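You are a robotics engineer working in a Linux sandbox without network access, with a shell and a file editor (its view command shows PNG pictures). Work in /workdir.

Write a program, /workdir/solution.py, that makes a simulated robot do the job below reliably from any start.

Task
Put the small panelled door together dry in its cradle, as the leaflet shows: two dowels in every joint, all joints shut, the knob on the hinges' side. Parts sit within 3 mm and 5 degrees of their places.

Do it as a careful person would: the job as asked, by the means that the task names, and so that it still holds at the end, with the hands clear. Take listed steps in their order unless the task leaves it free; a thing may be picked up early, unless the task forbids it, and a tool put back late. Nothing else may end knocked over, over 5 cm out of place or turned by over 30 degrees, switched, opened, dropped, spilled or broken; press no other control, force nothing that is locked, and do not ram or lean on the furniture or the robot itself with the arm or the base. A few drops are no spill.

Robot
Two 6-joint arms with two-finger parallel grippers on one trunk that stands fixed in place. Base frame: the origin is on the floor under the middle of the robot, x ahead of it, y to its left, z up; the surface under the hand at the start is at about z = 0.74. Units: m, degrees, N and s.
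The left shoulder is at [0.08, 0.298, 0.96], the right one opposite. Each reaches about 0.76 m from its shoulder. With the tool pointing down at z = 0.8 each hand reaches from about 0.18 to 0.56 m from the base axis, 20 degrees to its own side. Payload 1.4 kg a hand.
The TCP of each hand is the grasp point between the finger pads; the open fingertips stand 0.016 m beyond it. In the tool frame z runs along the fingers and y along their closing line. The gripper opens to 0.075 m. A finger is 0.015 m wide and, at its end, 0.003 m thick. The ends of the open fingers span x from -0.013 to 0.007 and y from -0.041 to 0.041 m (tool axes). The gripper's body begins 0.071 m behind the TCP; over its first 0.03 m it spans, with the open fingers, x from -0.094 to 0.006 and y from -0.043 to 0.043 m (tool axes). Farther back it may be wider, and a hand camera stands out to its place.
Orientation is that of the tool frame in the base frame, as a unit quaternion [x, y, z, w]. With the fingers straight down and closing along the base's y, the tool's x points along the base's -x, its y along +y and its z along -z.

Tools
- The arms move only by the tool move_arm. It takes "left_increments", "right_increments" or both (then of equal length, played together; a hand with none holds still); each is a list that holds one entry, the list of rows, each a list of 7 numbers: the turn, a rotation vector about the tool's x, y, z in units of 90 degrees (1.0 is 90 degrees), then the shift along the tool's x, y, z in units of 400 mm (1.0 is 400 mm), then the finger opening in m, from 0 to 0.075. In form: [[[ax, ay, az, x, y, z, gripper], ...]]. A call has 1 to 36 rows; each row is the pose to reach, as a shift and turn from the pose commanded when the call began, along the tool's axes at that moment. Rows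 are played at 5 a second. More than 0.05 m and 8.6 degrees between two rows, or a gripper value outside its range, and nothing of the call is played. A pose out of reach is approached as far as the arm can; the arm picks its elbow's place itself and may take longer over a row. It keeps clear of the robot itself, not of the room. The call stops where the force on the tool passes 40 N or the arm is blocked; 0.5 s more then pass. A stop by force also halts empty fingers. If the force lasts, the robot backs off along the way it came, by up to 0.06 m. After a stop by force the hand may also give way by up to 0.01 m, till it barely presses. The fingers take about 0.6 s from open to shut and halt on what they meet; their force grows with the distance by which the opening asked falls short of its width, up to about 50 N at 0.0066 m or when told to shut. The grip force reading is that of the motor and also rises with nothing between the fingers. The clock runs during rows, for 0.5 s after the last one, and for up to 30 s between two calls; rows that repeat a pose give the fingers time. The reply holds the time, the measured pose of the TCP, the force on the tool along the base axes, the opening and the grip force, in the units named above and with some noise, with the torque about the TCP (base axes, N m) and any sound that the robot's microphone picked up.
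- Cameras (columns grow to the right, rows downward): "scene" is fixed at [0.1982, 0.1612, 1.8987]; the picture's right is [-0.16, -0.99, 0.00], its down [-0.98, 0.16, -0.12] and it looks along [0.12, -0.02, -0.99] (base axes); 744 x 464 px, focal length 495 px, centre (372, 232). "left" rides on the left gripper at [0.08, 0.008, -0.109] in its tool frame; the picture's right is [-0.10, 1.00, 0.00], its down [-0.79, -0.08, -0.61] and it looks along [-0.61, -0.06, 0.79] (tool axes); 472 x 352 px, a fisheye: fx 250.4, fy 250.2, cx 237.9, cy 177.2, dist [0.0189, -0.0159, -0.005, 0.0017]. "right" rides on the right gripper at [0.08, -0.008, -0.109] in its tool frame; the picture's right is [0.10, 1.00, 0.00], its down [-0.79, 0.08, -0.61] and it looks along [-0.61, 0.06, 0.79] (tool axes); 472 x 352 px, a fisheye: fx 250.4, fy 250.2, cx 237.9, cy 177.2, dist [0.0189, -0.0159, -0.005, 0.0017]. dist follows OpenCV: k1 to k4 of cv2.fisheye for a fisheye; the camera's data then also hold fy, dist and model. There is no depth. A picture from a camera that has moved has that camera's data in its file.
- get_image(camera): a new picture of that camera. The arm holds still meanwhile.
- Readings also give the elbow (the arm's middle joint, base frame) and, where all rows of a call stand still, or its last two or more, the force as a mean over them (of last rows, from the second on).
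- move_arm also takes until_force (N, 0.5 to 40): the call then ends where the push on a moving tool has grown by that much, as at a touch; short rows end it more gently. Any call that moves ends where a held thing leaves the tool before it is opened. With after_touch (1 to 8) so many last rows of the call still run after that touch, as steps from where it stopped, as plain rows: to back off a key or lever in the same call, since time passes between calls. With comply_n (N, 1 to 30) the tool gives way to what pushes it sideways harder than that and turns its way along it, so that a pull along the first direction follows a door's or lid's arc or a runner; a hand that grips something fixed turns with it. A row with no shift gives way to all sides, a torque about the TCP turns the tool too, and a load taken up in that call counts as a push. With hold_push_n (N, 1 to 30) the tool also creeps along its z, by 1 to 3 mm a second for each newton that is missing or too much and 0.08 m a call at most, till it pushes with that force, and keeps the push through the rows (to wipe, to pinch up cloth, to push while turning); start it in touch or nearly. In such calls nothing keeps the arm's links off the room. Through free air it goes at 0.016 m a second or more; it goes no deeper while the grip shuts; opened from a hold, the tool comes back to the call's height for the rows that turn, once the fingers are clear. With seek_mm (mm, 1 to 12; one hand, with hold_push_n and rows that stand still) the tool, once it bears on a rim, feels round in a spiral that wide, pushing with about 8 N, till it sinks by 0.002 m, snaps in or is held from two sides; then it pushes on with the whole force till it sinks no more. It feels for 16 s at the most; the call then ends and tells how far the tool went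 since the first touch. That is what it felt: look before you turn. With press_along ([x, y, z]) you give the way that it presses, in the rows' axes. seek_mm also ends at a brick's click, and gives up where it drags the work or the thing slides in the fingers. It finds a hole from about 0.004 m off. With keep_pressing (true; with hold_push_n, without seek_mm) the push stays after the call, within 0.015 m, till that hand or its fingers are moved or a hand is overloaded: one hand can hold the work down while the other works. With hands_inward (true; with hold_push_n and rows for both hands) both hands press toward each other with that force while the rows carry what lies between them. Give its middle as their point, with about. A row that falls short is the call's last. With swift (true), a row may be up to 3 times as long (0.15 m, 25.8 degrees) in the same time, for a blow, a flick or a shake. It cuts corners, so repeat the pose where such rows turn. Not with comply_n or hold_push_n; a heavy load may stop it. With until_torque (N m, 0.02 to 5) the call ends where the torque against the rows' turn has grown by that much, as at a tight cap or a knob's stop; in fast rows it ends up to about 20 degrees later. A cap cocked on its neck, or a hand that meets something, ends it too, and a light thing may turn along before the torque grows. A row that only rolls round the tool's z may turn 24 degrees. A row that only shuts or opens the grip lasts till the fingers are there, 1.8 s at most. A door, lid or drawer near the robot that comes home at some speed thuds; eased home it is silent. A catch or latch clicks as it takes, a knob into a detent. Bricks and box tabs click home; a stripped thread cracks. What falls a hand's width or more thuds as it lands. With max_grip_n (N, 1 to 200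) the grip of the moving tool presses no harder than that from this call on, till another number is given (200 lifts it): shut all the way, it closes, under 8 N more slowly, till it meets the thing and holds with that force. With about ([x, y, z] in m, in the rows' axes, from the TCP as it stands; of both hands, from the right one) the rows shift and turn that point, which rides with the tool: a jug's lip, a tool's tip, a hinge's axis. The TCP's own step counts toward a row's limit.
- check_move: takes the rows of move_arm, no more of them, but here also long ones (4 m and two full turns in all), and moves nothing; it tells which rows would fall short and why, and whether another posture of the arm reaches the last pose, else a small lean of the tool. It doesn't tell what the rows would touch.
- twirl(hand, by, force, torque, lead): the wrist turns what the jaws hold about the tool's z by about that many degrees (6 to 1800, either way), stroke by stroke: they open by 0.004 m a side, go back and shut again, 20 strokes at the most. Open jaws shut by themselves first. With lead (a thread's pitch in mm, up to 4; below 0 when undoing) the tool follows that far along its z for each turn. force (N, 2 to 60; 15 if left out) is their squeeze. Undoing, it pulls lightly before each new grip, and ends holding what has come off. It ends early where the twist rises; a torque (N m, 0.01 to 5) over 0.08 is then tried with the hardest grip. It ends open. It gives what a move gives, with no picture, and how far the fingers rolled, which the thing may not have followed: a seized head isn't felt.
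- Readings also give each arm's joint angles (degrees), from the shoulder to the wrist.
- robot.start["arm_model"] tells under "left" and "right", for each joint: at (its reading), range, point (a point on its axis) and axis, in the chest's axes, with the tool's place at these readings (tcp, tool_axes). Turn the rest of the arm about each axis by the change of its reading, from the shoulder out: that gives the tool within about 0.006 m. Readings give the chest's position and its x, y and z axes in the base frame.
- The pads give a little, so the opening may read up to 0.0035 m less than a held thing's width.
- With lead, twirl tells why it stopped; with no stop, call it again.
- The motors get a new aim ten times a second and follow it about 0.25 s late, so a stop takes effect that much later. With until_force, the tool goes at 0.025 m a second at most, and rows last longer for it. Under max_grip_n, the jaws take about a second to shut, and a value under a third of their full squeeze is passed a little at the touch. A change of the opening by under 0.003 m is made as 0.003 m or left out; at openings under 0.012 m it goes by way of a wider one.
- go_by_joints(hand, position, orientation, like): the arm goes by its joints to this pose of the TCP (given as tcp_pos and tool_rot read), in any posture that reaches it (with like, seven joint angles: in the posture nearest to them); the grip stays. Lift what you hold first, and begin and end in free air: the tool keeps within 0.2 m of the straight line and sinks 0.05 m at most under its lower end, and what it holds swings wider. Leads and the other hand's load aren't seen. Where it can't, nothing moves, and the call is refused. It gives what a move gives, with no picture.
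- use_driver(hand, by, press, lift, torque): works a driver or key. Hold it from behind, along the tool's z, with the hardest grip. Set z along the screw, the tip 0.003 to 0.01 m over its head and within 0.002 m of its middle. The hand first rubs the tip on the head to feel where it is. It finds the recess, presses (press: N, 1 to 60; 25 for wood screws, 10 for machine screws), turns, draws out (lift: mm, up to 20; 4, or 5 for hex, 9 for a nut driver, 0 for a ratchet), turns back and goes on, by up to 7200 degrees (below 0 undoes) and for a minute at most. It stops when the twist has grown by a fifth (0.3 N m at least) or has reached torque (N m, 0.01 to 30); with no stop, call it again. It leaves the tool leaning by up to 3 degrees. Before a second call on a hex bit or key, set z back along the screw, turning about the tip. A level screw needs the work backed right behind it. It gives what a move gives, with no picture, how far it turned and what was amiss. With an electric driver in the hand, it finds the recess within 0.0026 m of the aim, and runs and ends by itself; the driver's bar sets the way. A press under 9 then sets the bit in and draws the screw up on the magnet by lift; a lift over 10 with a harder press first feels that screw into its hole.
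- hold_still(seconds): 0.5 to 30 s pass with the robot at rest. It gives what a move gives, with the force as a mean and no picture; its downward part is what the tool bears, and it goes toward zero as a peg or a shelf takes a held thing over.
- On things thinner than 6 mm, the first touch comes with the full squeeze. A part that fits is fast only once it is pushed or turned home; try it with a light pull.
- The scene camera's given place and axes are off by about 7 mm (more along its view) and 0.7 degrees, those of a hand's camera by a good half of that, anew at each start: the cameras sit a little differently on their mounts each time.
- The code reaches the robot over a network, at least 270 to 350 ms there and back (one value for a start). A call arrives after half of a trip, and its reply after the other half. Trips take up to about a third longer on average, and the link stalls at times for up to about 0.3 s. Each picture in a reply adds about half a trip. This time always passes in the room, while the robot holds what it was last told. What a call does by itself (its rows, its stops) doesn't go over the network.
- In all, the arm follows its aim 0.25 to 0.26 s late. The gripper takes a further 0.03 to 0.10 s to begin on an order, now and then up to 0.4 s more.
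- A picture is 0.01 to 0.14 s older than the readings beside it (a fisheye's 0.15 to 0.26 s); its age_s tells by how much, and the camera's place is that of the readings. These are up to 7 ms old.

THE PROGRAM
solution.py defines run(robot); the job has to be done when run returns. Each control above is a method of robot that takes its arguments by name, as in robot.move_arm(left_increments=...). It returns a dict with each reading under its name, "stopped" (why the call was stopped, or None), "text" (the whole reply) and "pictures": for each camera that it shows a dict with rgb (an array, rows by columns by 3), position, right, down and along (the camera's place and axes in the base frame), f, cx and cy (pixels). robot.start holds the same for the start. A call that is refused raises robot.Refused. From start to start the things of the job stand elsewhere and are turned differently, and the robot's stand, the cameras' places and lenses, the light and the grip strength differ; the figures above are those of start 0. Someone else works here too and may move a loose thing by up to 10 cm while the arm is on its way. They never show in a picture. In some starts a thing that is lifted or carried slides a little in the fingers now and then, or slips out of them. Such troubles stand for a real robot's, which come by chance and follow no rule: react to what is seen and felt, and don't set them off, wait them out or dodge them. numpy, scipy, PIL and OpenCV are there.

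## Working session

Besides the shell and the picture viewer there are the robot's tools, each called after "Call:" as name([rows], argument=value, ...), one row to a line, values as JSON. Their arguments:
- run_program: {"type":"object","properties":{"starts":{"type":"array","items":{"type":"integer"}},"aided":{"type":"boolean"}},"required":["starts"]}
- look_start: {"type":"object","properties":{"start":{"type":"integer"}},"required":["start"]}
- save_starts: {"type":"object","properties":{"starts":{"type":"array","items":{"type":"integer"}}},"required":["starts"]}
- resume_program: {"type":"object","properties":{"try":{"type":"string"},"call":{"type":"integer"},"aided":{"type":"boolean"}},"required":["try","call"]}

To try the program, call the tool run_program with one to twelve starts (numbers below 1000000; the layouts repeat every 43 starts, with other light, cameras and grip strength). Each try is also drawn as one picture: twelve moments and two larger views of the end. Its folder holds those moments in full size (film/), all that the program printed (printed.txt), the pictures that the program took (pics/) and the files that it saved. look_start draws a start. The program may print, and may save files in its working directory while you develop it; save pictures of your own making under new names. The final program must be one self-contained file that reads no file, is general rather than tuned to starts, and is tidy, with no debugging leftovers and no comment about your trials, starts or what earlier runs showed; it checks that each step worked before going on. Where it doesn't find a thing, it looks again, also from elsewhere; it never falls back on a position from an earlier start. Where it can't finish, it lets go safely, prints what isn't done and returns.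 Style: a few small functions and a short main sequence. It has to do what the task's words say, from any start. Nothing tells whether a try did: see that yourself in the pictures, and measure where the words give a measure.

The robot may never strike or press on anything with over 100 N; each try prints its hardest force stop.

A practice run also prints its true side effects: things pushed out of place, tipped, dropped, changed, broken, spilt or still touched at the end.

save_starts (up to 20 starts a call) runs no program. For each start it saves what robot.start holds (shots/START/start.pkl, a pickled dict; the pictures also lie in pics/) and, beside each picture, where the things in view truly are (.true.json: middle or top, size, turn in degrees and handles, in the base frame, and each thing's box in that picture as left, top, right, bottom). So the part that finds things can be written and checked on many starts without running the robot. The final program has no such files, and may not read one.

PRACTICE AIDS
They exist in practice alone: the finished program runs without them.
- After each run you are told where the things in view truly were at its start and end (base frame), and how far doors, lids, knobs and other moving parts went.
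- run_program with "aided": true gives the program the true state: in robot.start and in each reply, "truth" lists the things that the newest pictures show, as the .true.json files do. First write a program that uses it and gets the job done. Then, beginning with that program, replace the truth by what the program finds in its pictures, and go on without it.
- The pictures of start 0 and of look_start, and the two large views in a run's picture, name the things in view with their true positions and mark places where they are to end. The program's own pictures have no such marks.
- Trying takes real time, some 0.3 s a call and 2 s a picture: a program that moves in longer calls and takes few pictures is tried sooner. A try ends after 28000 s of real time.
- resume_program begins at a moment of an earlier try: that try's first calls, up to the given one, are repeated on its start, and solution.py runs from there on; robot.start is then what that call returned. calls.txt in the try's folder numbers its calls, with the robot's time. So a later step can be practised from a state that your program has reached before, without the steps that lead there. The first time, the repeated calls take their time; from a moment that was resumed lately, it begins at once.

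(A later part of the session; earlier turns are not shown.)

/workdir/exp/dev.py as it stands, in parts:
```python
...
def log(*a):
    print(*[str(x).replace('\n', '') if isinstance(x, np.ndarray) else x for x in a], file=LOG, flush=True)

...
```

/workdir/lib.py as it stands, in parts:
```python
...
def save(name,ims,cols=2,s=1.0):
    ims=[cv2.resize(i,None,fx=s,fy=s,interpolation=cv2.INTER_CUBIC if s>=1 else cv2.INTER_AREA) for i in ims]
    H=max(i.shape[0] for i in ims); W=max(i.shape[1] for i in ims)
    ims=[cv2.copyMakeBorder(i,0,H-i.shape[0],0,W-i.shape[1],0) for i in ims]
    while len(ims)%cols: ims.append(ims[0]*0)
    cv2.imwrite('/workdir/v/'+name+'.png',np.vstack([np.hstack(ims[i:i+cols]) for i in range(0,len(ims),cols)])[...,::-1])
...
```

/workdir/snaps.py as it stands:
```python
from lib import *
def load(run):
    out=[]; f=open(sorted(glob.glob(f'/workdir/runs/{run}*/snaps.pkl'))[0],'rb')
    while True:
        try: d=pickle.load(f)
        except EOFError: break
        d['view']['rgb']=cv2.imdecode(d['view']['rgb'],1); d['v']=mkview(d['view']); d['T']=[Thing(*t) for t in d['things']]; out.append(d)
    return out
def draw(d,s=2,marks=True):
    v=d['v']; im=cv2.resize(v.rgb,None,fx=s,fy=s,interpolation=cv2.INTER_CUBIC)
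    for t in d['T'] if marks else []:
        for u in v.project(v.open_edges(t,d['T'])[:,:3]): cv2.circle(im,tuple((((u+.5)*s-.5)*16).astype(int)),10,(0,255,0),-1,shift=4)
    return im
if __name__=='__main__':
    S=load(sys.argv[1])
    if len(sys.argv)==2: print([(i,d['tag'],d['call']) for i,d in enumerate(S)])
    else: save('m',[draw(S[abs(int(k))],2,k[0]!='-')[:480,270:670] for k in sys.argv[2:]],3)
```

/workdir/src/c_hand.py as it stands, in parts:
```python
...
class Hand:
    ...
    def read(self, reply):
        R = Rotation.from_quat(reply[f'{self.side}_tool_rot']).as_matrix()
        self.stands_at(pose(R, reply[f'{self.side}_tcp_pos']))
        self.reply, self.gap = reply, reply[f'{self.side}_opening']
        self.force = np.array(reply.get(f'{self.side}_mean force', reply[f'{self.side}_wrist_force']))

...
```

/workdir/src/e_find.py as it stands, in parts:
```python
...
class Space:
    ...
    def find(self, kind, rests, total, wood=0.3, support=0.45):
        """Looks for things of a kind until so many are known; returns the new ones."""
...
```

View /workdir/v/m.png

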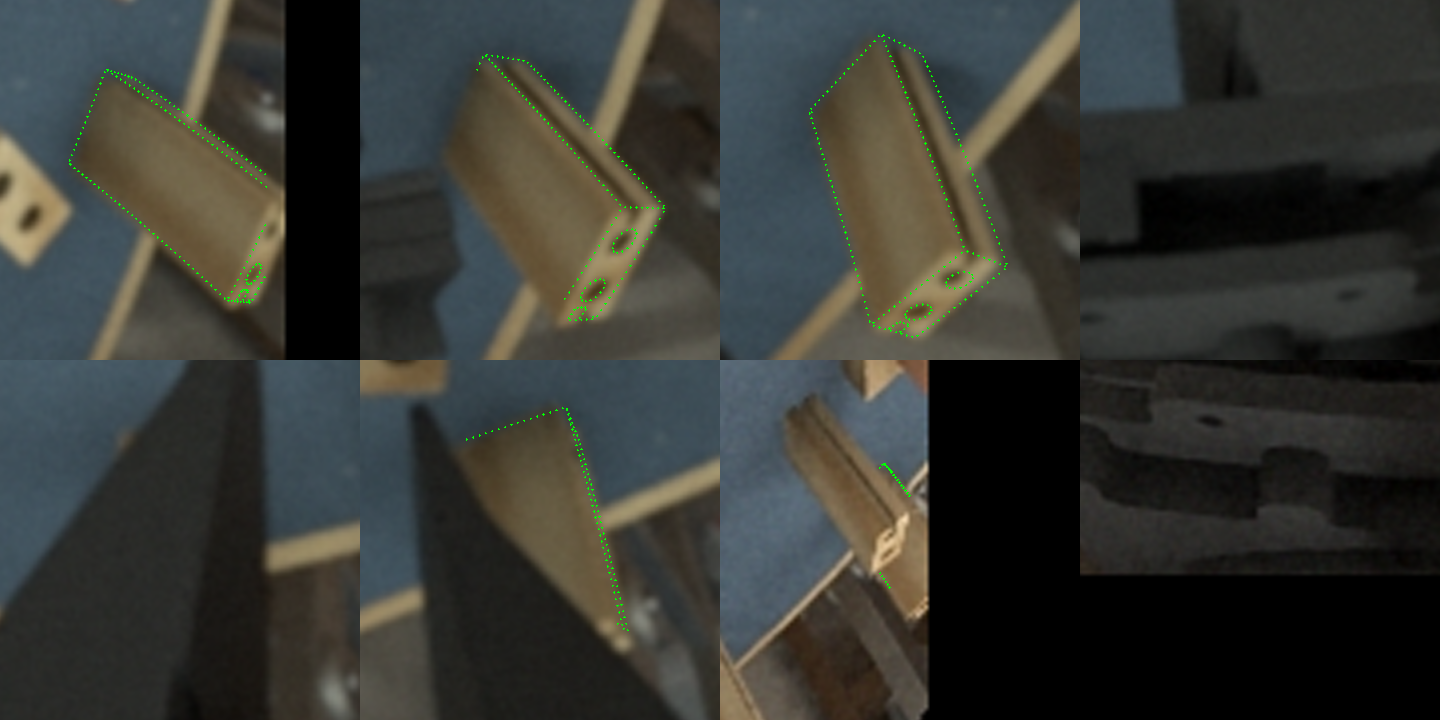

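```bash
cd /workdir && ./L 036_start16 | grep -v "truth new" | grep -v "^  load" | awk '/MOVE.*panel/{f=1} f' | cut -c1-130 | awk '/thread/{n++; if(n>5 && n%7) next} !/thread/{n=0} {print}' | head -90
```

```text
MOVE @541 left panel [-133.6  214.4   66.2] yaw 68 pitch 32 -> [  0.  -62.5  99. ] yaw -90 pitch 32 cost 6.1
  hover [ 0.  -1.3 -0.2 -0.2 -0.1 -0.2] 0.61 163
  shut 4.0 [ 0.1  0.9  0.4  0.2 -0.   0.2]
  locate [ 0.9 -0.5  0.2 -0.2  0.3 -0. ] 0.91 192 seat [0. 0. 0.] 0.0 0
  locate [ 0.8 -1.  -0.5 -0.1  0.4  0. ] 0.88 222 seat [0.1 0.1 0. ] 0.57 28
  thread 7 [ 7.8 -2.5] [[-0.6 -1.6] [-0.8 -1. ]] [-6.9 -3.   0. ]
  thread 8 [ 4.3 -5.3] [[1.  1.2] [0.5 1.7]] [-6.5 -2.7 -0.2]
  thread 13 [9.  5.9] [[1.5 4.7] [2.  4.7]] [-2.1 -2.7  0.4]
  thread 30 [25.5 25. ] [[1.  1.5] [1.3 1.5]] [-0.3 -1.   0.3]
  thread 60 [55.7 55.6] [[0.6 1.9] [1.2 1.9]] [-0.  -0.6  0.4]
  thread 90 [76.1 75.7] [[0.6 1.3] [1.8 1.3]] [-0.3 -1.1  0.8]
  thread 114 [89.1 88. ] [[ 1.6 -0.5] [ 3.5 -0.5]] [-0.7 -1.2  1.3]
== checkpoint 588 t=1210
MOVE @588 left panel [-89.3 325.6  65.9] yaw 68 pitch 24 -> [ 0.  62.5 99. ] yaw -90 pitch 24 cost 7.1
  hover [-0.4 -0.3 -0.3 -0.1 -0.   0.2] 0.58 177
  shut 4.2 [-0.3  0.3  0.6  0.  -0.   0.1]
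  locate [-0.2 -0.3  0.2 -0.   0.2  0.1] 0.77 419 seat [ 0.3 -0.  -0. ] 0.66 24
  locate [ 0.1 -0.5  0.4 -0.   0.2  0.1] 0.8 380 seat [0.1 0.  0. ] 0.78 51
  thread 7 [ 7.7 -2.6] [[-0.3 -3.4] [-0.4 -2.7]] [-6.9 -2.9  0.1]
  thread 8 [ 4.4 -5.4] [[-0.1 -1.6] [-0.8 -1.1]] [-6.5 -2.6 -0.3]
  thread 13 [ 3.6 -1.2] [[ 0.7 -0.6] [ 0.9 -0.4]] [-3.2 -2.9  0.3]
  thread 13 [ 2.7 -1.6] [[ 1.5 -1.1] [ 1.5 -0.9]] [-2.9 -3.2  0.1]
  thread 13 [ 2.5 -1.5] [[ 1.  -1. ] [ 1.4 -0.9]] [-2.7 -2.9  0.4]
  thread 13 [ 2.5 -1.5] [[ 1.7 -1.6] [ 1.9 -1.5]] [-2.7 -3.2  0.2]
  locate [ 0.1 -0.5  0.1 -0.1  0.2  0.1] 0.73 426 seat [ 0.3 -0.1  0. ] 0.54 32
  locate [-0.1  0.1 -0.1  0.   0.3  0.1] 0.81 376 seat [ 0.1 -0.   0. ] 0.84 50
  thread 7 [ 8.1 -2.1] [[-0.1 -1.8] [-0.5 -1.2]] [-6.8 -2.7 -0.1]
  thread 8 [ 6.  -3.6] [[0.8 0.1] [0.2 0.6]] [-6.4 -2.3 -0.3]
  thread 13 [ 4.1 -1.1] [[ 1.2 -0.4] [ 1.9 -0.3]] [-3.4 -3.   0.5]
  thread 13 [ 3.6 -0.9] [[ 2.1 -1.3] [ 2.4 -1.2]] [-3.  -2.9  0.2]
  thread 13 [ 3.7 -0.9] [[ 1.7 -1.3] [ 2.2 -1.2]] [-3.  -3.   0.4]
  thread 13 [ 3.1 -0.9] [[ 2.1 -1.1] [ 2.5 -1. ]] [-2.7 -3.3  0.3]
  locate [ 0.1 -0.6  0.1 -0.2  0.3  0.1] 0.74 431 seat [ 0.  -0.1  0. ] 0.53 30
  locate [-0.3 -0.5 -0.1 -0.1  0.2 -0. ] 0.85 385 seat [ 0.  -0.1  0. ] 0.82 47
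  thread 7 [ 7.8 -2.4] [[ 0.9 -2.3] [ 0.5 -1.7]] [-6.9 -2.9 -0.1]
  thread 8 [ 7.5 -2.1] [[ 0.8 -0.3] [ 0.5  0.2]] [-6.4 -2.2 -0.1]
  thread 13 [ 4.  -1.1] [[ 2.1 -0.6] [ 2.5 -0.4]] [-3.4 -3.1  0.3]
  thread 13 [ 3.5 -1. ] [[ 3.  -1.6] [ 3.1 -1.5]] [-3.  -3.2  0.2]
  thread 13 [ 3.4 -1. ] [[ 2.4 -1.7] [ 2.6 -1.6]] [-2.9 -3.2  0.2]
  thread 13 [ 3.4 -0.8] [[ 2.5 -1.6] [ 2.8 -1.5]] [-2.8 -3.2  0.3]
  locate [-0.4 -0.2  0.4 -0.1  0.1  0. ] 0.82 429 seat [-0.1 -0.2  0. ] 0.73 45
  locate [-0.3 -0.1  0.   0.   0.2  0. ] 0.84 381 seat [-0. -0.  0.] 0.82 51
  thread 7 [ 8.  -2.5] [[-0.5 -3.3] [-0.2 -2.6]] [-7.  -2.6  0.4]
  thread 8 [ 7.7 -2.3] [[ 0.5 -2. ] [-0.2 -1.4]] [-6.7 -2.  -0.3]
  thread 13 [ 4.3 -1.2] [[ 1.3 -2.7] [ 1.6 -2.5]] [-3.6 -2.9  0.3]
  thread 13 [ 3.8 -1.4] [[ 2.  -4.2] [ 2.3 -4.1]] [-3.5 -2.9  0.3]
  thread 13 [ 3.2 -1.4] [[ 2.2 -3.9] [ 2.4 -3.8]] [-3.1 -3.   0.2]
  thread 13 [ 3.5 -1.1] [[ 2.7 -4. ] [ 3.  -3.9]] [-3.1 -3.   0.3]
  locate [-0.4 -0.5  0.4 -0.1  0.1  0. ] 0.8 421 seat [-0.1 -0.1  0. ] 0.54 27
  locate [-0.1 -0.4 -0.3 -0.   0.3  0. ] 0.82 379 seat [-0. -0.  0.] 0.71 46
  thread 7 [ 8.2 -2.3] [[ 0.5 -3.3] [ 0.1 -2.7]] [-7.  -2.8 -0.1]
  thread 8 [ 8.1 -1.7] [[ 0.8 -0.2] [ 0.5  0.3]] [-6.6 -2.3 -0.1]
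  thread 13 [ 4.1 -1.2] [[ 2.  -0.5] [ 2.5 -0.3]] [-3.5 -2.9  0.4]
  thread 13 [ 3.6 -0.8] [[ 2.  -1.3] [ 2.  -1.2]] [-2.9 -3.   0.1]
  thread 13 [ 3.6 -0.8] [[ 2.3 -1.4] [ 2.2 -1.3]] [-2.9 -3.2  0. ]
  thread 13 [ 3.4 -0.7] [[ 2.7 -1.4] [ 2.8 -1.3]] [-2.7 -3.1  0.2]
  locate [-0.7 -0.1  0.3 -0.1  0.1  0.1] 0.81 434 seat [ 0.2 -0.1  0. ] 0.8 45
  locate [-0.4 -0.4  0.4  0.   0.2  0. ] 0.84 385 seat [0.1 0.  0. ] 0.81 52
  thread 7 [ 7.3 -3.1] [[-0.6 -3.2] [-1.  -2.5]] [-6.9 -2.8 -0.1]
  thread 8 [ 6.8 -2.5] [[-0.2 -0.3] [-0.3  0.2]] [-6.2 -2.3  0.1]
  thread 13 [ 3.  -1.9] [[ 1.1 -3.5] [ 1.  -3.3]] [-3.3 -2.9  0. ]
  thread 13 [ 3.2 -1.7] [[ 1.4 -3.6] [ 1.3 -3.5]] [-3.3 -2.9  0. ]
  thread 13 [ 2.9 -1.6] [[ 1.1 -3.5] [ 1.1 -3.3]] [-3.  -2.8  0.1]
  thread 13 [ 2.3 -1.7] [[ 1.5 -2.5] [ 1.2 -2.4]] [-2.6 -2.9 -0.1]
  locate [-0.3  0.3  0.4 -0.   0.1  0.2] 0.73 483 seat [-0.2 -0.1  0. ] 0.58 45
  locate [0.  0.  0.  0.  0.2 0.1] 0.8 417 seat [-0.  -0.1  0. ] 0.71 54
  thread 7 [ 7.7 -2.8] [[-0.3 -4.2] [-0.6 -3.6]] [-7.  -2.9 -0. ]
  thread 8 [ 7.2 -1.9] [[ 1.2 -0.2] [ 0.9  0.3]] [-6.1 -2.4 -0.1]
  thread 13 [ 3.6 -1.4] [[ 2.5 -1.1] [ 2.8 -1. ]] [-3.3 -3.2  0.3]
  thread 13 [ 3.1 -1.4] [[ 3.  -2.6] [ 3.2 -2.5]] [-2.9 -3.2  0.2]
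  thread 13 [ 3.1 -1.2] [[ 2.4 -2.9] [ 2.3 -2.8]] [-2.9 -3.1 -0. ]
  thread 13 [ 2.8 -1.4] [[ 3.4 -2.5] [ 3.6 -2.4]] [-2.8 -3.3  0.2]
  trouble with a load: the panel does not go in
  set down [ 0.7 -0.1  1.8 -0.  -0.1  0. ]
TROUBLE the panel does not go in @ 778
left 12 36 [-445.9  125.3  220.5] [ 0.   1.  -0.4 -2.   1.2 -4.9]
right 11 32 [-445.2 -469.5  221.3] [ 0.   0.3  0.2 -2.6 -1.4 -0.2]
stock [('lea', 205, -268, 10), ('rac', 20, -325, 11), ('kno', -156, -169, 23), ('sta', -112, 270, 14), ('dow', 110, -187, 20), ('d
== checkpoint 852 t=1788
  seen middle rail [  0. 100.] -0.5 [ 2.   1.5 -1.5 -0.4 -0.   0.5] 0.59 421
  seen end rail [-125.  100.] 2.2 [-0.8 -2.   1.4 -0.  -0.1 -0. ] 0.22 368
  seen end rail [125. 100.] -0.3 [ 0.2 -0.1 -0.3 -0.1  0.1  0.6] 0.71 514
  seen panel [-62.5  99. ] 11.9 [ 0.2 -0.4 12.3 -0.1  0.   0.1] 0.47 212
AGAIN MOVE @859 left panel [  0.2 -62.9 111.3] yaw -90 pitch 16 -> [  0.  -62.5  99. ] yaw -90 pitch 16 cost 3.0
  hover [ 1.2  0.7 -0.5  0.2 -0.   0.3] 0.44 126
  shut 4.2 [ 0.1 -0.4 -1.5 -0.2 -0.3  0. ]
  thread 60 [59.6 59.6] [[ 0.8 -0.7] [ 1.2 -0.7]] [ 0.  -0.7  0.2]
  thread 90 [88.8 89. ] [[ 0.7 -1.2] [ 0.5 -1.2]] [ 0.1 -0.2 -0.2]
  thread 114 [114.8 115. ] [[ 0.3 -1. ] [ 0.2 -1. ]] [ 0.2 -0.  -0.1]
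  thread 120 [115.1 115.2] [[ 0.6 -0.9] [ 0.4 -0.9]] [ 0.1 -0.3 -0.2]
```

```bash
cd /workdir && ./L 036_start16 | awk '/MOVE @541/{f=1} /MOVE @588/{f=0} f' | cut -c1-120 | grep -v "truth new" | tail -32; ./L 036_start16 | grep -e "seen" | head -12| tail -6;  ./L 036_start16 | grep "truth new" | grep -e rail -e panel; python - <<'E'
from snaps import *
S=load('036_start16')
k=[i for i,d in enumerate(S) if d['tag']=='goal' and d['call']>541]
dd=[i for i,d in enumerate(S) if d['tag']=='door' and d['call']>800]
print(k,dd)
save('m',[draw(S[i],2,False) for i in (k[1],k[3],dd[0],dd[1])],2,0.75)
E
```

```text
MOVE @541 left panel [-133.6  214.4   66.2] yaw 68 pitch 32 -> [  0.  -62.5  99. ] yaw -90 pitch 32 cost 6.1
  hover [ 0.  -1.3 -0.2 -0.2 -0.1 -0.2] 0.61 163
  shut 4.0 [ 0.1  0.9  0.4  0.2 -0.   0.2]
  load [ 0.8  0.2 -0.4 -0.2  0.2  0.1] 0.64 85 slid [ 0.1  1.2 -1.7] 0.57 
  load [-0.1 -0.2 -0.   0.3  0.  -0.1] 0.86 149 slid [-0.1 -0.   0. ] 0.85 
  load [ 0.3 -0.   0.1 -0.  -0.1 -0. ] 0.69 148 slid [ 0.3  0.1 -0.1] 0.69 
  locate [ 0.9 -0.5  0.2 -0.2  0.3 -0. ] 0.91 192 seat [0. 0. 0.] 0.0 0
  load [ 0.1 -0.  -0.   0.   0.  -0. ] 0.62 147 slid [ 0.2 -0.1  0.1] 0.62 
  locate [ 0.8 -1.  -0.5 -0.1  0.4  0. ] 0.88 222 seat [0.1 0.1 0. ] 0.57 28
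  thread 7 [ 7.8 -2.5] [[-0.6 -1.6] [-0.8 -1. ]] [-6.9 -3.   0. ]
  thread 8 [ 4.3 -5.3] [[1.  1.2] [0.5 1.7]] [-6.5 -2.7 -0.2]
  thread 13 [9.  5.9] [[1.5 4.7] [2.  4.7]] [-2.1 -2.7  0.4]
  thread 30 [25.5 25. ] [[1.  1.5] [1.3 1.5]] [-0.3 -1.   0.3]
  thread 60 [55.7 55.6] [[0.6 1.9] [1.2 1.9]] [-0.  -0.6  0.4]
  thread 90 [75.7 75.4] [[0.8 1.4] [1.8 1.4]] [-0.2 -1.   0.7]
  thread 90 [76.1 75.7] [[0.6 1.3] [1.8 1.3]] [-0.3 -1.1  0.8]
  thread 90 [76.7 76.2] [[0.8 0.9] [2.1 0.9]] [-0.3 -1.   0.9]
  thread 90 [77.3 76.8] [[0.8 0.8] [2.  0.8]] [-0.3 -0.8  0.8]
  thread 90 [78.5 78.1] [[1.3 0.7] [3.2 0.7]] [-0.3 -0.8  1.3]
  thread 90 [79.  78.5] [[1.2 0.5] [2.6 0.6]] [-0.3 -0.8  1. ]
  thread 90 [80.9 80.3] [[1.5 0.2] [3.4 0.2]] [-0.4 -0.8  1.3]
  thread 114 [88.7 87.6] [[ 1.5 -0.5] [ 3.5 -0.5]] [-0.7 -1.4  1.3]
  thread 114 [89.1 88. ] [[ 1.6 -0.5] [ 3.5 -0.5]] [-0.7 -1.2  1.3]
  thread 114 [90.2 88.9] [[ 1.5 -1.1] [ 3.4 -1.1]] [-0.9 -1.2  1.3]
  thread 114 [92.  90.9] [[ 1.7 -0.8] [ 3.6 -0.7]] [-0.8 -0.9  1.3]
  thread 114 [94.4 92.9] [[ 1.8 -0.9] [ 3.9 -0.9]] [-1.  -0.9  1.4]
  thread 114 [95.2 93.8] [[ 1.8 -0.4] [ 3.8 -0.4]] [-1.  -1.   1.3]
  thread 114 [96.6 95. ] [[ 2.2 -1. ] [ 4.7 -0.9]] [-1.1 -0.9  1.7]
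== checkpoint 588 t=1210
  seen dowel [11. 45.] -1.0 [-0.1 -0.  -0.6  0.  -0.   0. ] 0.98 52
  seen dowel [-11.  45.] -0.9 [-0.1  0.3 -0.4  0.  -0.   0. ] 0.94 34
  seen dowel [-136.   45.] -0.2 [-0.2 -0.1  0.4  0.  -0.   0. ] 0.91 36
  seen middle rail [  0. 100.] -0.2 [-0.  -0.   0.  -0.1  0.1 -0.1] 0.71 493
  seen end rail [-125.  100.] -0.3 [-0.  -0.1 -0.2 -0.1  0.1  0.2] 0.72 516
  seen end rail [125. 100.] -0.2 [ 0.   0.2 -0.1 -0.1  0.1 -0.2] 0.74 511
  truth new 455 middle rail [494. 170. 840.] 90.0 0
  truth new 497 end rail [495.  45. 840.] 90.0 0
  truth new 538 end rail [495. 295. 840.] -90.0 0
  truth new 592 end rail [495.  40. 841.] 86.0 3
  truth new 592 panel [498. 110. 859.] 92.0 1
  truth new 652 middle rail [495. 173. 841.] 91.0 2
  truth new 675 panel [498. 108. 856.] 92.0 1
  truth new 721 panel [498. 108. 853.] 92.0 1
  truth new 767 panel [497. 109. 850.] 92.0 1
  truth new 785 panel [386.  -4. 769.] 91.0 62
  truth new 882 panel [495. 108. 839.] 90.0 0
[120, 122, 127, 129, 132, 134, 137, 139, 142, 144, 147, 149, 152, 154, 157, 159] [184, 185, 188, 189]
```

View /workdir/v/m.png

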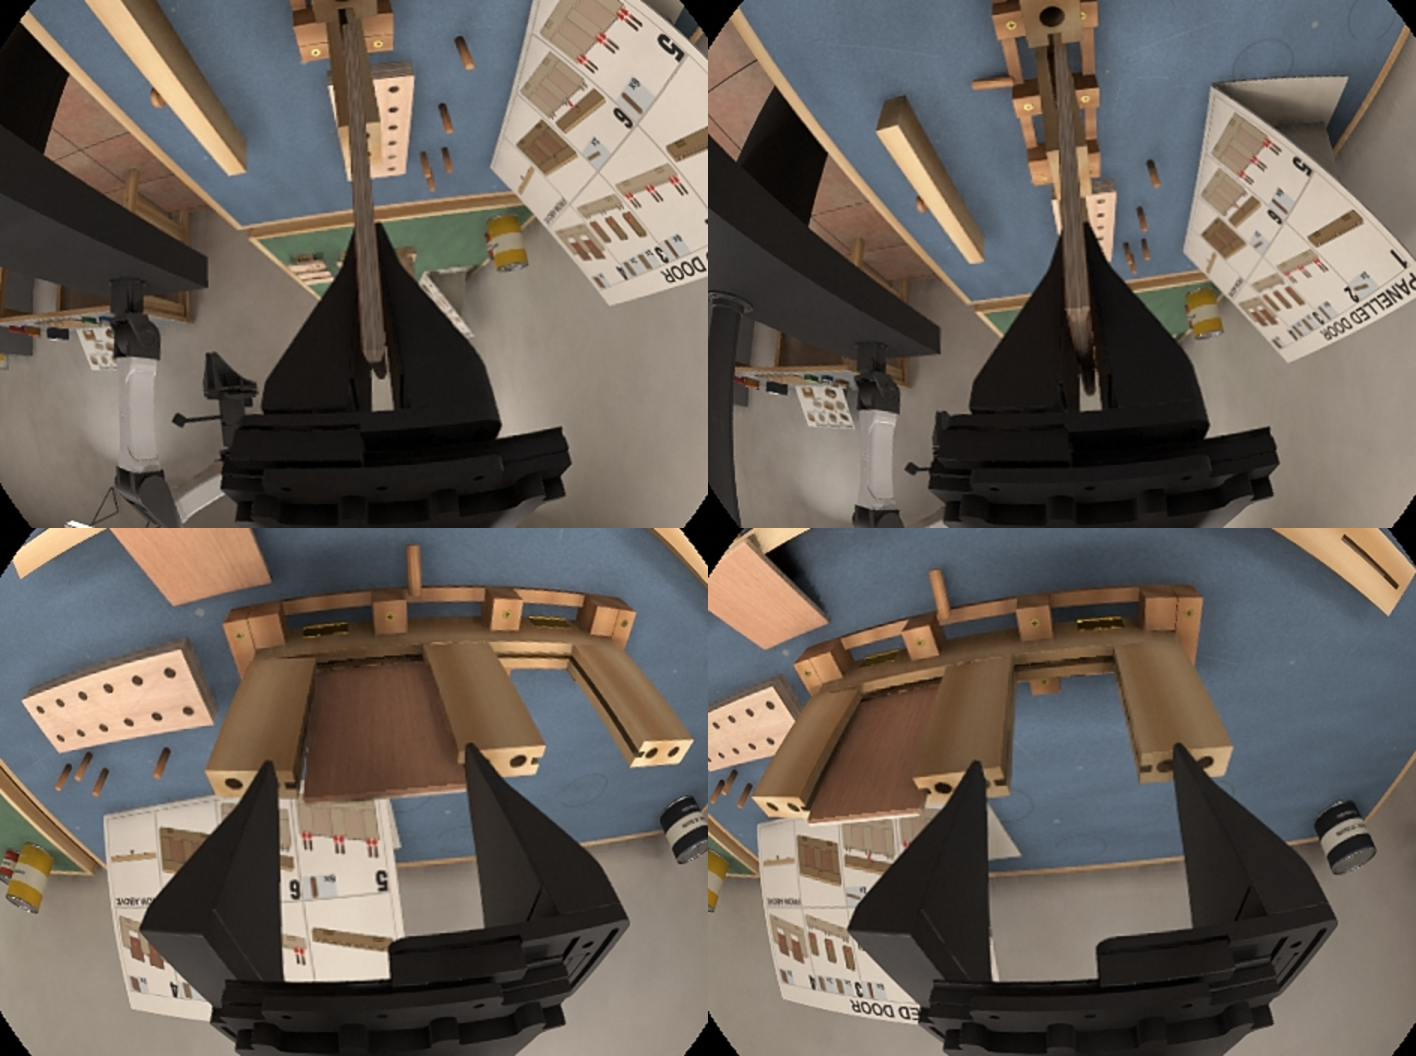

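```bash
cd /workdir && python - <<'E'
import re,glob
for d in sorted(glob.glob('runs/03[56]_*')):
    L=open(d+'/log.txt').read().split('\n'); on=False; out=[]
    for l in L:
        if l.startswith('MOVE') or l.startswith('AGAIN') or l.startswith('END') or l.startswith('TROUBLE'):
            if out: print(head); print('     ',' '.join(out[:14]),'..%d'%len(out) if len(out)>14 else '')
            out=[]; on='panel' in l and 'MOVE' in l; head=d[5:]+' '+l[:5]+' '+' '.join(l.split()[2:3])+' '+l[l.find('->'):]
            n=0
        if on and 'thread' in l:
            v=list(map(float,re.findall(r'-?\d+\.?\d*',l)))
            out.append('%d:(%.0f,%.0f x%.1f,%.1f y%.1f)'%(v[0],v[1],v[2],v[3],v[5],v[4]) if v[0]<31 else '%d:%.0f'%(v[0],v[1]))
E
```

```text
035_start4 MOVE  left -> [  0.  -62.5  99. ] yaw -90 pitch 24 cost 3.3
      7:(-3,-15 x4.6,4.2 y-5.1) 7:(-3,-15 x4.2,4.0 y-5.6) 7:(-3,-15 x4.6,4.5 y-5.1) 7:(-3,-15 x4.8,4.6 y-5.6) 7:(-3,-15 x3.9,4.3 y-5.8) 7:(-3,-15 x4.9,4.8 y-5.9) 7:(-3,-15 x4.5,5.0 y-6.0) 7:(-2,-13 x2.8,2.2 y-4.5) 7:(-1,-13 x2.4,1.8 y-4.5) 7:(-2,-13 x2.9,2.6 y-4.9) 7:(-1,-13 x4.1,3.6 y-4.2) 7:(-2,-13 x4.7,4.1 y-4.1) 7:(-1,-13 x3.7,3.0 y-3.5) 7:(-2,-13 x4.5,4.5 y-4.2) ..28
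035_start4 MOVE  left -> [ 0.  62.5 99. ] yaw -90 pitch 24 cost 4.0
      7:(0,-10 x2.2,2.1 y-3.3) 7:(1,-10 x3.5,3.1 y-3.6) 7:(1,-10 x4.5,4.2 y-3.5) 7:(0,-10 x4.6,4.3 y-3.6) 7:(0,-10 x4.7,4.5 y-3.7) 7:(1,-10 x3.9,3.5 y-3.1) 7:(1,-10 x4.9,4.7 y-3.5) 7:(1,-10 x1.7,1.4 y-2.8) 7:(1,-10 x2.8,2.4 y-3.2) 7:(1,-11 x3.1,3.3 y-4.3) 7:(0,-11 x4.0,3.2 y-4.6) 7:(0,-11 x3.3,3.1 y-4.3) 7:(0,-11 x3.6,3.2 y-5.0) 7:(1,-11 x5.8,6.0 y-5.4) ..22
035_start4 AGAIN @759 -> [  0.  -62.5  99. ] yaw -90 pitch 0 cost 2.7
      60:66 90:86 114:112 120:119 
035_start4 AGAIN @784 -> [  0.  -62.5  99. ] yaw -90 pitch -0 cost 2.8
      60:64 90:84 114:113 120:117 
035_start4 AGAIN @808 -> [  0.  -62.5  99. ] yaw -90 pitch 0 cost 2.8
      60:64 90:88 114:114 120:119 
035_start4 AGAIN @913 -> [  0.  -62.5  99. ] yaw -90 pitch 0 cost 2.8
      60:64 90:87 114:115 120:119 
035_start4 AGAIN @938 -> [  0.  -62.5  99. ] yaw -90 pitch 0 cost 2.7
      60:62 90:87 114:115 120:119 
035_start4 AGAIN @962 -> [  0.  -62.5  99. ] yaw -90 pitch 0 cost 2.8
      60:65 90:87 114:110 120:115 
035_start4 AGAIN @1068 -> [  0.  -62.5  99. ] yaw -90 pitch 0 cost 2.8
      60:63 90:85 114:112 120:118 
035_start4 AGAIN @1093 -> [  0.  -62.5  99. ] yaw -90 pitch 0 cost 2.7
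      60:65 90:88 114:115 120:119 
035_start4 AGAIN @1118 -> [  0.  -62.5  99. ] yaw -90 pitch 0 cost 2.7
      60:65 90:86 114:112 120:119 
035_start4 AGAIN @1222 -> [  0.  -62.5  99. ] yaw -90 pitch 0 cost 2.7
      60:65 90:86 114:112 120:118 
035_start4 AGAIN @1247 -> [  0.  -62.5  99. ] yaw -90 pitch 0 cost 2.7
      60:64 90:87 114:114 120:117 
035_start4 AGAIN @1271 -> [  0.  -62.5  99. ] yaw -90 pitch 0 cost 2.8
      60:65 90:84 114:112 120:116 
035_start4 AGAIN @1376 -> [  0.  -62.5  99. ] yaw -90 pitch 0 cost 2.8
      60:65 90:85 114:110 120:116 
035_start4 AGAIN @1401 -> [  0.  -62.5  99. ] yaw -90 pitch 0 cost 2.7
      60:62 90:87 114:113 120:118 
035_start4 AGAIN @1425 -> [  0.  -62.5  99. ] yaw -90 pitch 0 cost 2.8
      60:65 90:85 114:113 120:119 
035_start4 AGAIN @1530 -> [  0.  -62.5  99. ] yaw -90 pitch 0 cost 2.7
      60:67 90:88 114:114 120:118 
035_start4 AGAIN @1555 -> [  0.  -62.5  99. ] yaw -90 pitch 0 cost 2.7
      60:67 90:89 114:114 120:118 
035_start4 AGAIN @1581 -> [  0.  -62.5  99. ] yaw -90 pitch 0 cost 2.7
      60:67 90:88 114:116 120:119 
035_start4 AGAIN @1686 -> [  0.  -62.5  99. ] yaw -90 pitch 0 cost 2.8
      60:66 90:85 114:112 120:118 
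035_start4 AGAIN @1711 -> [  0.  -62.5  99. ] yaw -90 pitch 0 cost 2.7
      60:64 90:87 114:112 120:118 
035_start4 AGAIN @1735 -> [  0.  -62.5  99. ] yaw -90 pitch 0 cost 2.7
      60:66 90:88 114:116 120:118 
035_start4 AGAIN @1837 -> [  0.  -62.5  99. ] yaw -90 pitch 0 cost 2.8
      60:65 90:88 114:116 120:120 
035_start4 AGAIN @1862 -> [  0.  -62.5  99. ] yaw -90 pitch 0 cost 2.8
      60:66 90:87 114:115 120:118 
035_start4 AGAIN @1886 -> [  0.  -62.5  99. ] yaw -90 pitch 0 cost 2.7
      60:66 90:86 114:114 120:118 
035_start4 AGAIN @1988 -> [  0.  -62.5  99. ] yaw -90 pitch 0 cost 2.8
      60:64 90:88 114:115 120:119 
035_start4 AGAIN @2012 -> [  0.  -62.5  99. ] yaw -90 pitch 0 cost 2.7
      60:66 90:88 114:117 120:118 
035_start4 AGAIN @2038 -> [  0.  -62.5  99. ] yaw -90 pitch 0 cost 2.7
      60:64 90:89 114:113 120:117 
035_start4 AGAIN @2140 -> [  0.  -62.5  99. ] yaw -90 pitch 0 cost 2.7
      60:64 90:84 114:112 120:118 
035_start4 AGAIN @2165 -> [  0.  -62.5  99. ] yaw -90 pitch 0 cost 2.7
      60:65 90:86 114:114 120:119 
035_start4 AGAIN @2188 -> [  0.  -62.5  99. ] yaw -90 pitch 0 cost 2.8
      60:65 90:85 114:114 120:118 
035_start6 MOVE  left -> [ 0.  62.5 99. ] yaw -90 pitch 8 cost 3.1
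      7:(7,-4 x-0.6,-1.1 y-2.6) 8:(5,-4 x0.3,-0.3 y1.0) 13:(10,7 x0.7,0.8 y3.2) 30:(26,26 x0.7,0.4 y0.4) 60:56 90:85 114:110 120:114 
035_start6 MOVE  left -> [  0.  -62.5  99. ] yaw -90 pitch 24 cost 4.5
      7:(8,-3 x-0.6,-1.0 y-3.3) 8:(4,-6 x0.6,0.2 y-1.3) 13:(10,5 x1.3,1.8 y0.1) 30:(25,23 x0.6,0.8 y-2.1) 60:59 90:88 114:108 120:114 120:116 
035_start6 AGAIN @566 -> [ 0.  62.5 99. ] yaw -90 pitch -0 cost 2.7
      60:68 90:92 114:114 120:118 
035_start6 AGAIN @584 -> [  0.  -62.5  99. ] yaw -90 pitch -0 cost 2.7
      60:58 90:92 114:114 120:119 
035_start6 AGAIN @609 -> [ 0.  62.5 99. ] yaw -90 pitch -0 cost 2.8
      60:67 90:92 114:114 120:118 
035_start6 AGAIN @627 -> [  0.  -62.5  99. ] yaw -90 pitch 0 cost 2.7
      60:62 90:92 114:116 120:119 
035_start6 AGAIN @652 -> [ 0.  62.5 99. ] yaw -90 pitch 8 cost 2.2
      60:66 90:90 114:113 120:114 
035_start6 AGAIN @671 -> [  0.  -62.5  99. ] yaw -90 pitch -0 cost 2.7
      60:57 90:92 114:113 120:118 
035_start6 AGAIN @774 -> [  0.  -62.5  99. ] yaw -90 pitch 0 cost 2.6
      60:57 90:92 114:113 120:118 
035_start6 AGAIN @799 -> [ 0.  62.5 99. ] yaw -90 pitch 0 cost 2.5
      60:65 90:91 114:113 120:114 
035_start6 AGAIN @817 -> [  0.  -62.5  99. ] yaw -90 pitch 0 cost 2.6
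      60:60 90:93 114:116 120:119 
035_start6 AGAIN @845 -> [ 0.  62.5 99. ] yaw -90 pitch -0 cost 2.8
      60:68 90:92 114:114 120:119 
035_start6 AGAIN @863 -> [  0.  -62.5  99. ] yaw -90 pitch 0 cost 2.7
      60:61 90:94 114:116 120:116 
035_start6 AGAIN @967 -> [  0.  -62.5  99. ] yaw -90 pitch -0 cost 2.7
      60:59 90:93 114:114 120:118 
035_start6 AGAIN @992 -> [ 0.  62.5 99. ] yaw -90 pitch -0 cost 2.7
      60:67 90:92 114:114 120:117 
035_start6 AGAIN @1010 -> [  0.  -62.5  99. ] yaw -90 pitch 0 cost 2.6
      60:60 90:94 114:116 120:120 
035_start6 AGAIN @1037 -> [ 0.  62.5 99. ] yaw -90 pitch 0 cost 2.7
      60:67 90:91 114:114 120:118 
035_start6 AGAIN @1055 -> [  0.  -62.5  99. ] yaw -90 pitch -0 cost 2.7
      60:59 90:93 114:117 120:118 
035_start6 AGAIN @1158 -> [  0.  -62.5  99. ] yaw -90 pitch -0 cost 2.7
      60:60 90:93 114:116 120:119 
035_start6 AGAIN @1183 -> [  0.  -62.5  99. ] yaw -90 pitch -0 cost 2.7
      60:60 90:94 114:117 120:120 
035_start6 AGAIN @1207 -> [ 0.  62.5 99. ] yaw -90 pitch -0 cost 2.7
      60:68 90:91 114:114 120:118 
035_start6 AGAIN @1225 -> [  0.  -62.5  99. ] yaw -90 pitch 0 cost 2.6
      60:59 90:90 114:116 120:119 
035_start6 AGAIN @1329 -> [ 0.  62.5 99. ] yaw -90 pitch -0 cost 2.8
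      60:66 90:89 114:113 120:118 
035_start6 AGAIN @1347 -> [  0.  -62.5  99. ] yaw -90 pitch 0 cost 2.6
      60:60 90:93 114:117 120:119 
035_start6 AGAIN @1373 -> [ 0.  62.5 99. ] yaw -90 pitch -0 cost 2.8
      60:68 90:92 114:114 120:115 
035_start6 AGAIN @1391 -> [  0.  -62.5  99. ] yaw -90 pitch -0 cost 2.7
      60:61 90:92 114:116 120:119 
035_start6 AGAIN @1418 -> [ 0.  62.5 99. ] yaw -90 pitch -0 cost 2.7
      60:66 90:90 114:112 120:118 
035_start6 AGAIN @1435 -> [  0.  -62.5  99. ] yaw -90 pitch 0 cost 2.6
      60:58 90:89 114:114 120:118 
035_start6 AGAIN @1540 -> [ 0.  62.5 99. ] yaw -90 pitch -0 cost 2.8
      60:68 90:90 114:113 120:119 
035_start6 AGAIN @1557 -> [  0.  -62.5  99. ] yaw -90 pitch 0 cost 2.6
      60:59 90:92 114:112 120:119 
035_start6 AGAIN @1583 -> [  0.  -62.5  99. ] yaw -90 pitch 0 cost 2.6
      60:60 90:94 114:116 120:118 
035_start6 AGAIN @1609 -> [  0.  -62.5  99. ] yaw -90 pitch 0 cost 2.6
      60:58 90:92 114:114 120:119 
035_start6 AGAIN @1708 -> [  0.  -62.5  99. ] yaw -90 pitch -0 cost 2.6
      60:60 90:92 114:115 120:119 
035_start6 AGAIN @1732 -> [  0.  -62.5  99. ] yaw -90 pitch -0 cost 2.7
      60:62 90:96 114:115 120:119 
035_start6 AGAIN @1758 -> [ 0.  62.5 99. ] yaw -90 pitch -0 cost 2.8
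      60:68 90:90 114:113 120:118 
035_start6 AGAIN @1775 -> [  0.  -62.5  99. ] yaw -90 pitch -0 cost 2.6
      60:59 90:88 114:115 120:119 
035_start6 AGAIN @1880 -> [ 0.  62.5 99. ] yaw -90 pitch -0 cost 2.8
      60:68 90:92 114:114 120:118 
035_start6 AGAIN @1898 -> [  0.  -62.5  99. ] yaw -90 pitch 0 cost 2.6
      60:57 90:90 114:113 120:116 
035_start6 AGAIN @1923 -> [ 0.  62.5 99. ] yaw -90 pitch -0 cost 2.8
      60:66 90:90 114:112 120:118 
035_start6 AGAIN @1940 -> [  0.  -62.5  99. ] yaw -90 pitch -0 cost 2.7
      60:64 90:93 114:115 120:118 
035_start6 AGAIN @1965 -> [ 0.  62.5 99. ] yaw -90 pitch -0 cost 2.8
      60:68 90:92 114:114 120:119 
035_start6 AGAIN @1983 -> [  0.  -62.5  99. ] yaw -90 pitch -0 cost 2.7
      60:62 90:95 114:116 120:119 
035_start6 AGAIN @2088 -> [ 0.  62.5 99. ] yaw -90 pitch -0 cost 2.7
      60:66 90:90 114:112 120:119 
035_start6 AGAIN @2106 -> [  0.  -62.5  99. ] yaw -90 pitch -0 cost 2.7
      60:57 90:92 114:115 120:118 
035_start6 AGAIN @2131 -> [ 0.  62.5 99. ] yaw -90 pitch -0 cost 2.7
      60:67 90:91 114:114 120:118 
035_start6 AGAIN @2149 -> [  0.  -62.5  99. ] yaw -90 pitch 0 cost 2.6
      60:58 90:90 114:114 120:119 
035_start6 AGAIN @2174 -> [ 0.  62.5 99. ] yaw -90 pitch 0 cost 2.7
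      60:68 90:91 114:112 120:119 
035_start6 AGAIN @2192 -> [  0.  -62.5  99. ] yaw -90 pitch -0 cost 2.7
      60:60 90:89 114:115 120:118 
035_start6 AGAIN @2296 -> [ 0.  62.5 99. ] yaw -90 pitch 0 cost 2.7
      60:68 90:90 114:113 120:117 
035_start6 AGAIN @2315 -> [  0.  -62.5  99. ] yaw -90 pitch 0 cost 2.6
      60:58 90:92 114:114 120:119 
035_start6 AGAIN @2340 -> [  0.  -62.5  99. ] yaw -90 pitch 0 cost 2.6
      60:60 90:94 114:116 120:118 
035_start6 AGAIN @2365 -> [  0.  -62.5  99. ] yaw -90 pitch -0 cost 2.7
      60:62 90:88 114:114 120:118 
035_start6 AGAIN @2465 -> [ 0.  62.5 99. ] yaw -90 pitch -0 cost 2.8
      60:68 90:92 114:113 120:118 
035_start6 AGAIN @2482 -> [  0.  -62.5  99. ] yaw -90 pitch 0 cost 2.6
      60:59 90:93 114:116 120:118 
035_start6 AGAIN @2509 -> [ 0.  62.5 99. ] yaw -90 pitch -0 cost 2.8
      60:65 90:88 114:111 120:117 
035_start6 AGAIN @2525 -> [  0.  -62.5  99. ] yaw -90 pitch -0 cost 2.7
      60:60 90:95 114:115 120:119 
035_start6 AGAIN @2551 -> [  0.  -62.5  99. ] yaw -90 pitch -0 cost 2.7
      60:58 90:92 114:114 120:119 
036_start16 MOVE  left -> [  0.  -62.5  99. ] yaw -90 pitch 32 cost 6.1
      7:(8,-2 x-0.6,-0.8 y-1.6) 8:(4,-5 x1.0,0.5 y1.2) 13:(9,6 x1.5,2.0 y4.7) 30:(26,25 x1.0,1.3 y1.5) 60:56 90:76 90:76 90:77 90:77 90:78 90:79 90:81 114:89 114:89 ..19
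036_start16 MOVE  left -> [ 0.  62.5 99. ] yaw -90 pitch 24 cost 7.1
      7:(8,-3 x-0.3,-0.4 y-3.4) 8:(4,-5 x-0.1,-0.8 y-1.6) 13:(4,-1 x0.7,0.9 y-0.6) 13:(3,-2 x1.5,1.5 y-1.1) 13:(2,-2 x1.0,1.4 y-1.0) 13:(2,-2 x0.8,1.1 y-1.5) 13:(2,-2 x1.7,1.9 y-1.6) 13:(2,-2 x2.2,2.3 y-1.9) 13:(2,-2 x2.1,2.8 y-1.6) 7:(8,-2 x-0.1,-0.5 y-1.8) 8:(6,-4 x0.8,0.2 y0.1) 13:(4,-1 x1.2,1.9 y-0.4) 13:(4,-1 x2.1,2.4 y-1.3) 13:(4,-1 x1.7,2.2 y-1.3) ..63
036_start16 AGAIN @859 -> [  0.  -62.5  99. ] yaw -90 pitch 16 cost 3.0
      60:60 90:89 114:115 120:115 
036_start18 MOVE  left -> [  0.  -62.5  99. ] yaw -90 pitch 32 cost 10.5
      7:(8,-2 x-0.0,-0.4 y-3.1) 8:(7,-3 x-1.3,-2.2 y-1.8) 13:(13,10 x0.9,0.6 y3.2) 30:(32,32 x0.3,-0.3 y-0.4) 60:60 90:90 114:113 120:114 
036_start18 MOVE  left -> [ 0.  62.5 99. ] yaw -90 pitch 32 cost 7.1
      7:(8,-2 x-0.5,-0.8 y-3.4) 8:(4,-6 x0.5,0.3 y0.2) 13:(10,6 x0.3,0.2 y3.2) 30:(25,24 x0.5,1.1 y1.7) 60:54 90:75 90:76 90:77 90:77 90:79 90:79 90:81 
036_start18 AGAIN @733 -> [ 0.  62.5 99. ] yaw -90 pitch 24 cost 2.6
      60:58 90:79 90:80 90:80 90:80 114:87 114:88 114:89 114:90 114:91 114:92 114:94 
036_start18 AGAIN @855 -> [ 0.  62.5 99. ] yaw -90 pitch 16 cost 2.8
      60:63 90:79 90:79 90:80 90:80 90:82 114:88 114:88 114:89 114:90 114:91 114:92 114:93 
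036_start18 AGAIN @891 -> [ 0.  62.5 99. ] yaw -90 pitch 16 cost 2.3
      60:63 90:84 114:92 114:93 114:93 114:94 114:95 114:96 114:97 
036_start18 AGAIN @924 -> [ 0.  62.5 99. ] yaw -90 pitch 16 cost 2.3
      60:60 90:85 114:92 114:93 114:93 114:94 114:95 114:96 114:97 
036_start2 MOVE  left -> [  0.  -62.5  99. ] yaw -90 pitch 16 cost 2.7
      7:(7,-4 x-0.4,-0.7 y-2.6) 8:(5,-6 x0.3,0.4 y0.9) 13:(3,-2 x2.2,2.3 y1.7) 13:(2,-2 x2.0,2.2 y1.5) 13:(3,-1 x2.4,2.5 y1.3) 13:(3,-1 x2.7,2.6 y1.1) 13:(3,-1 x3.9,4.1 y0.5) 13:(2,-2 x5.2,5.4 y0.2) 13:(3,-1 x4.8,4.8 y-0.3) 7:(8,-3 x0.4,0.4 y-2.8) 8:(4,-6 x-0.3,-0.9 y-1.4) 13:(11,6 x0.7,0.5 y-0.3) 30:(26,25 x0.4,0.3 y-2.0) 60:59 ..17
036_start2 MOVE  left -> [ 0.  62.5 99. ] yaw -90 pitch 8 cost 3.0
      7:(7,-3 x-0.9,-1.2 y-3.8) 8:(5,-5 x-0.8,-1.2 y-2.0) 13:(12,8 x-0.2,0.0 y0.6) 30:(29,28 x-0.8,-1.1 y-1.5) 60:57 90:86 114:109 120:115 
036_start31 MOVE  left -> [ 0.  62.5 99. ] yaw -90 pitch 8 cost 3.3
      7:(-2,-13 x6.2,5.8 y-3.7) 7:(-2,-13 x3.8,3.4 y-3.4) 7:(-2,-13 x4.2,4.0 y-2.9) 7:(-2,-13 x4.4,3.9 y-3.1) 7:(-2,-13 x5.2,5.2 y-2.9) 7:(-2,-12 x4.4,3.9 y-2.6) 7:(-2,-12 x4.8,4.1 y-3.3) 7:(8,-3 x0.4,-0.1 y-3.7) 8:(6,-3 x0.9,0.6 y-0.4) 13:(2,-2 x2.9,2.9 y1.4) 13:(2,-2 x3.2,3.1 y1.1) 13:(2,-2 x3.0,3.2 y1.2) 13:(1,-2 x4.2,4.2 y1.1) 13:(1,-2 x4.8,4.9 y1.5) ..24
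036_start31 MOVE  left -> [  0.  -62.5  99. ] yaw -90 pitch 24 cost 3.2
      7:(6,-4 x-0.3,-0.5 y-1.9) 8:(3,-7 x0.3,-0.3 y0.0) 13:(10,6 x1.2,1.3 y1.8) 30:(25,25 x0.2,0.5 y1.6) 60:58 90:87 114:107 120:114 
036_start5 MOVE  left -> [  0.  -62.5  99. ] yaw -90 pitch 24 cost 5.1
      7:(6,-4 x-0.2,-0.2 y-2.5) 8:(3,-6 x0.3,-0.3 y-0.5) 13:(8,4 x0.4,0.4 y2.8) 30:(25,24 x0.4,0.2 y-0.7) 60:61 90:88 114:107 120:112 120:115 
036_start5 MOVE  left -> [ 0.  62.5 99. ] yaw -90 pitch 24 cost 5.0
      7:(9,-2 x0.1,-0.3 y-3.0) 8:(5,-4 x0.2,0.2 y0.9) 13:(4,-1 x2.6,3.2 y2.7) 13:(3,-1 x2.8,3.3 y2.2) 13:(3,-1 x2.6,3.5 y1.9) 13:(2,-1 x2.8,3.3 y1.7) 13:(3,-1 x3.2,4.3 y1.8) 13:(3,-1 x3.4,4.2 y1.7) 13:(14,11 x-0.0,-0.0 y2.8) 30:(27,26 x-0.2,-0.3 y-1.0) 60:59 90:86 114:110 120:115 
036_start8 MOVE  left -> [  0.  -62.5  99. ] yaw -90 pitch 16 cost 2.7
      7:(-2,-13 x2.9,2.7 y-4.4) 7:(-2,-13 x3.3,3.2 y-4.5) 7:(-2,-13 x4.2,4.1 y-4.8) 7:(-2,-13 x5.0,4.7 y-4.5) 7:(-2,-13 x4.5,4.3 y-4.8) 7:(-2,-13 x5.2,4.7 y-4.5) 7:(-2,-13 x5.2,5.2 y-4.5) 7:(6,-5 x0.1,-0.2 y-3.2) 8:(5,-5 x0.3,0.6 y0.7) 13:(3,-2 x4.5,4.8 y1.8) 13:(2,-2 x3.2,3.9 y1.1) 13:(2,-2 x2.8,3.5 y1.1) 13:(2,-2 x3.6,4.1 y0.9) 13:(2,-2 x4.6,5.1 y0.2) ..24
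036_start8 MOVE  left -> [ 0.  62.5 99. ] yaw -90 pitch 8 cost 2.9
      7:(7,-4 x-0.5,-0.5 y-3.0) 8:(6,-4 x0.1,0.2 y0.3) 13:(3,-2 x3.7,4.2 y1.1) 13:(2,-2 x4.2,4.7 y0.9) 13:(2,-2 x3.7,4.8 y0.8) 13:(2,-2 x3.5,4.3 y1.2) 13:(2,-2 x3.4,4.6 y0.8) 13:(2,-2 x3.9,4.4 y0.7) 13:(2,-2 x4.7,5.5 y0.7) 7:(8,-3 x-1.0,-1.5 y-2.7) 8:(6,-4 x-0.1,-0.1 y-0.3) 13:(12,8 x0.2,0.1 y3.0) 30:(28,27 x-0.3,-0.2 y-0.5) 60:57 ..17
```

```bash
cd /workdir && cp -r src old/src_c7a && ./L 036_start8 | grep -e "MOVE.*panel" -e "MOVE.*knob"; ./L 036_start18 | grep -e "MOVE.*panel" | head -3; ls runs/036_start8/*.pkl runs/036_start18/*.pkl | tr '\n' ' ' | sed 's#runs/036_start##g'; cat exp/f2.py
```

```text
MOVE @453 left panel [-120.4  377.8   65.9] yaw 79 pitch 16 -> [  0.  -62.5  99. ] yaw -90 pitch 16 cost 2.7
MOVE @532 left panel [-143.5  260.6   66.3] yaw 79 pitch 8 -> [ 0.  62.5 99. ] yaw -90 pitch 8 cost 2.9
MOVE @926 left knob stile [-135.3  -84.8   22.5] yaw -99 pitch -0 -> [  0.    0.  177.5] yaw -90 pitch -0 cost 4.1
MOVE @576 left panel [-120.3  230.    66.1] yaw 90 pitch 32 -> [  0.  -62.5  99. ] yaw -90 pitch 32 cost 10.5
MOVE @684 left panel [-120.5  350.2   66.2] yaw 90 pitch 32 -> [ 0.  62.5 99. ] yaw -90 pitch 32 cost 7.1
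AGAIN MOVE @733 left panel [  0.1  62.4 133.7] yaw -90 pitch 24 -> [ 0.  62.5 99. ] yaw -90 pitch 24 cost 2.6
18/snaps.pkl 18/state_112.pkl 18/state_153.pkl 18/state_194.pkl 18/state_236.pkl 18/state_274.pkl 18/state_379.pkl 18/state_417.pkl 18/state_460.pkl 18/state_501.pkl 18/state_530.pkl 18/state_568.pkl 18/state_613.pkl 18/state_726.pkl 18/state_75.pkl 18/state_848.pkl 8/snaps.pkl 8/state_118.pkl 8/state_158.pkl 8/state_199.pkl 8/state_239.pkl 8/state_279.pkl 8/state_318.pkl 8/state_369.pkl 8/state_406.pkl 8/state_446.pkl 8/state_532.pkl 8/state_592.pkl 8/state_636.pkl 8/state_675.pkl 8/state_733.pkl 8/state_772.pkl 8/state_78.pkl 8/state_813.pkl 8/state_894.pkl 8/state_961.pkl 
@guarded
def run(robot):
    job = restore(robot, '020_start0', 112)
    h = job.hands[0]
    job.go(h, pose(pointing(0, 20 * DEG), (0, 0.05, 0.12)))
    T0 = forward(h.aim); data = []
    at = lambda x, z: inverse(shifted(T0, np.array([x, 0, z]) * MM))
    def note(): data.append(dict(aim=h.aim, q=h.q, E=offset(T0, forward(h.q)) / UNIT, A=offset(T0, forward(h.aim)) / UNIT))
    for k in range(15): h.play_rows([at(0, 0)] * 2); note()
    for k in range(15): h.play_rows([at(0, z) for z in (10, 20, 20, 15, 10, 5, 2, 0, 0)]); note()
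    for k in range(15): h.play_rows([at(0, z) for z in (10, 20, 20, 16, 13, 10, 8, 6, 5, 4, 3, 2, 1.5, 1, 0.5, 0, 0, 0)]); note()
    for k in range(30): h.play_rows([at(0.3 * k, 0)] * 2); note()
    for k in range(30): h.play_rows([at(9, -0.5 * k)] * 2); note()
    pickle.dump(data, open('data.pkl', 'wb'))
```

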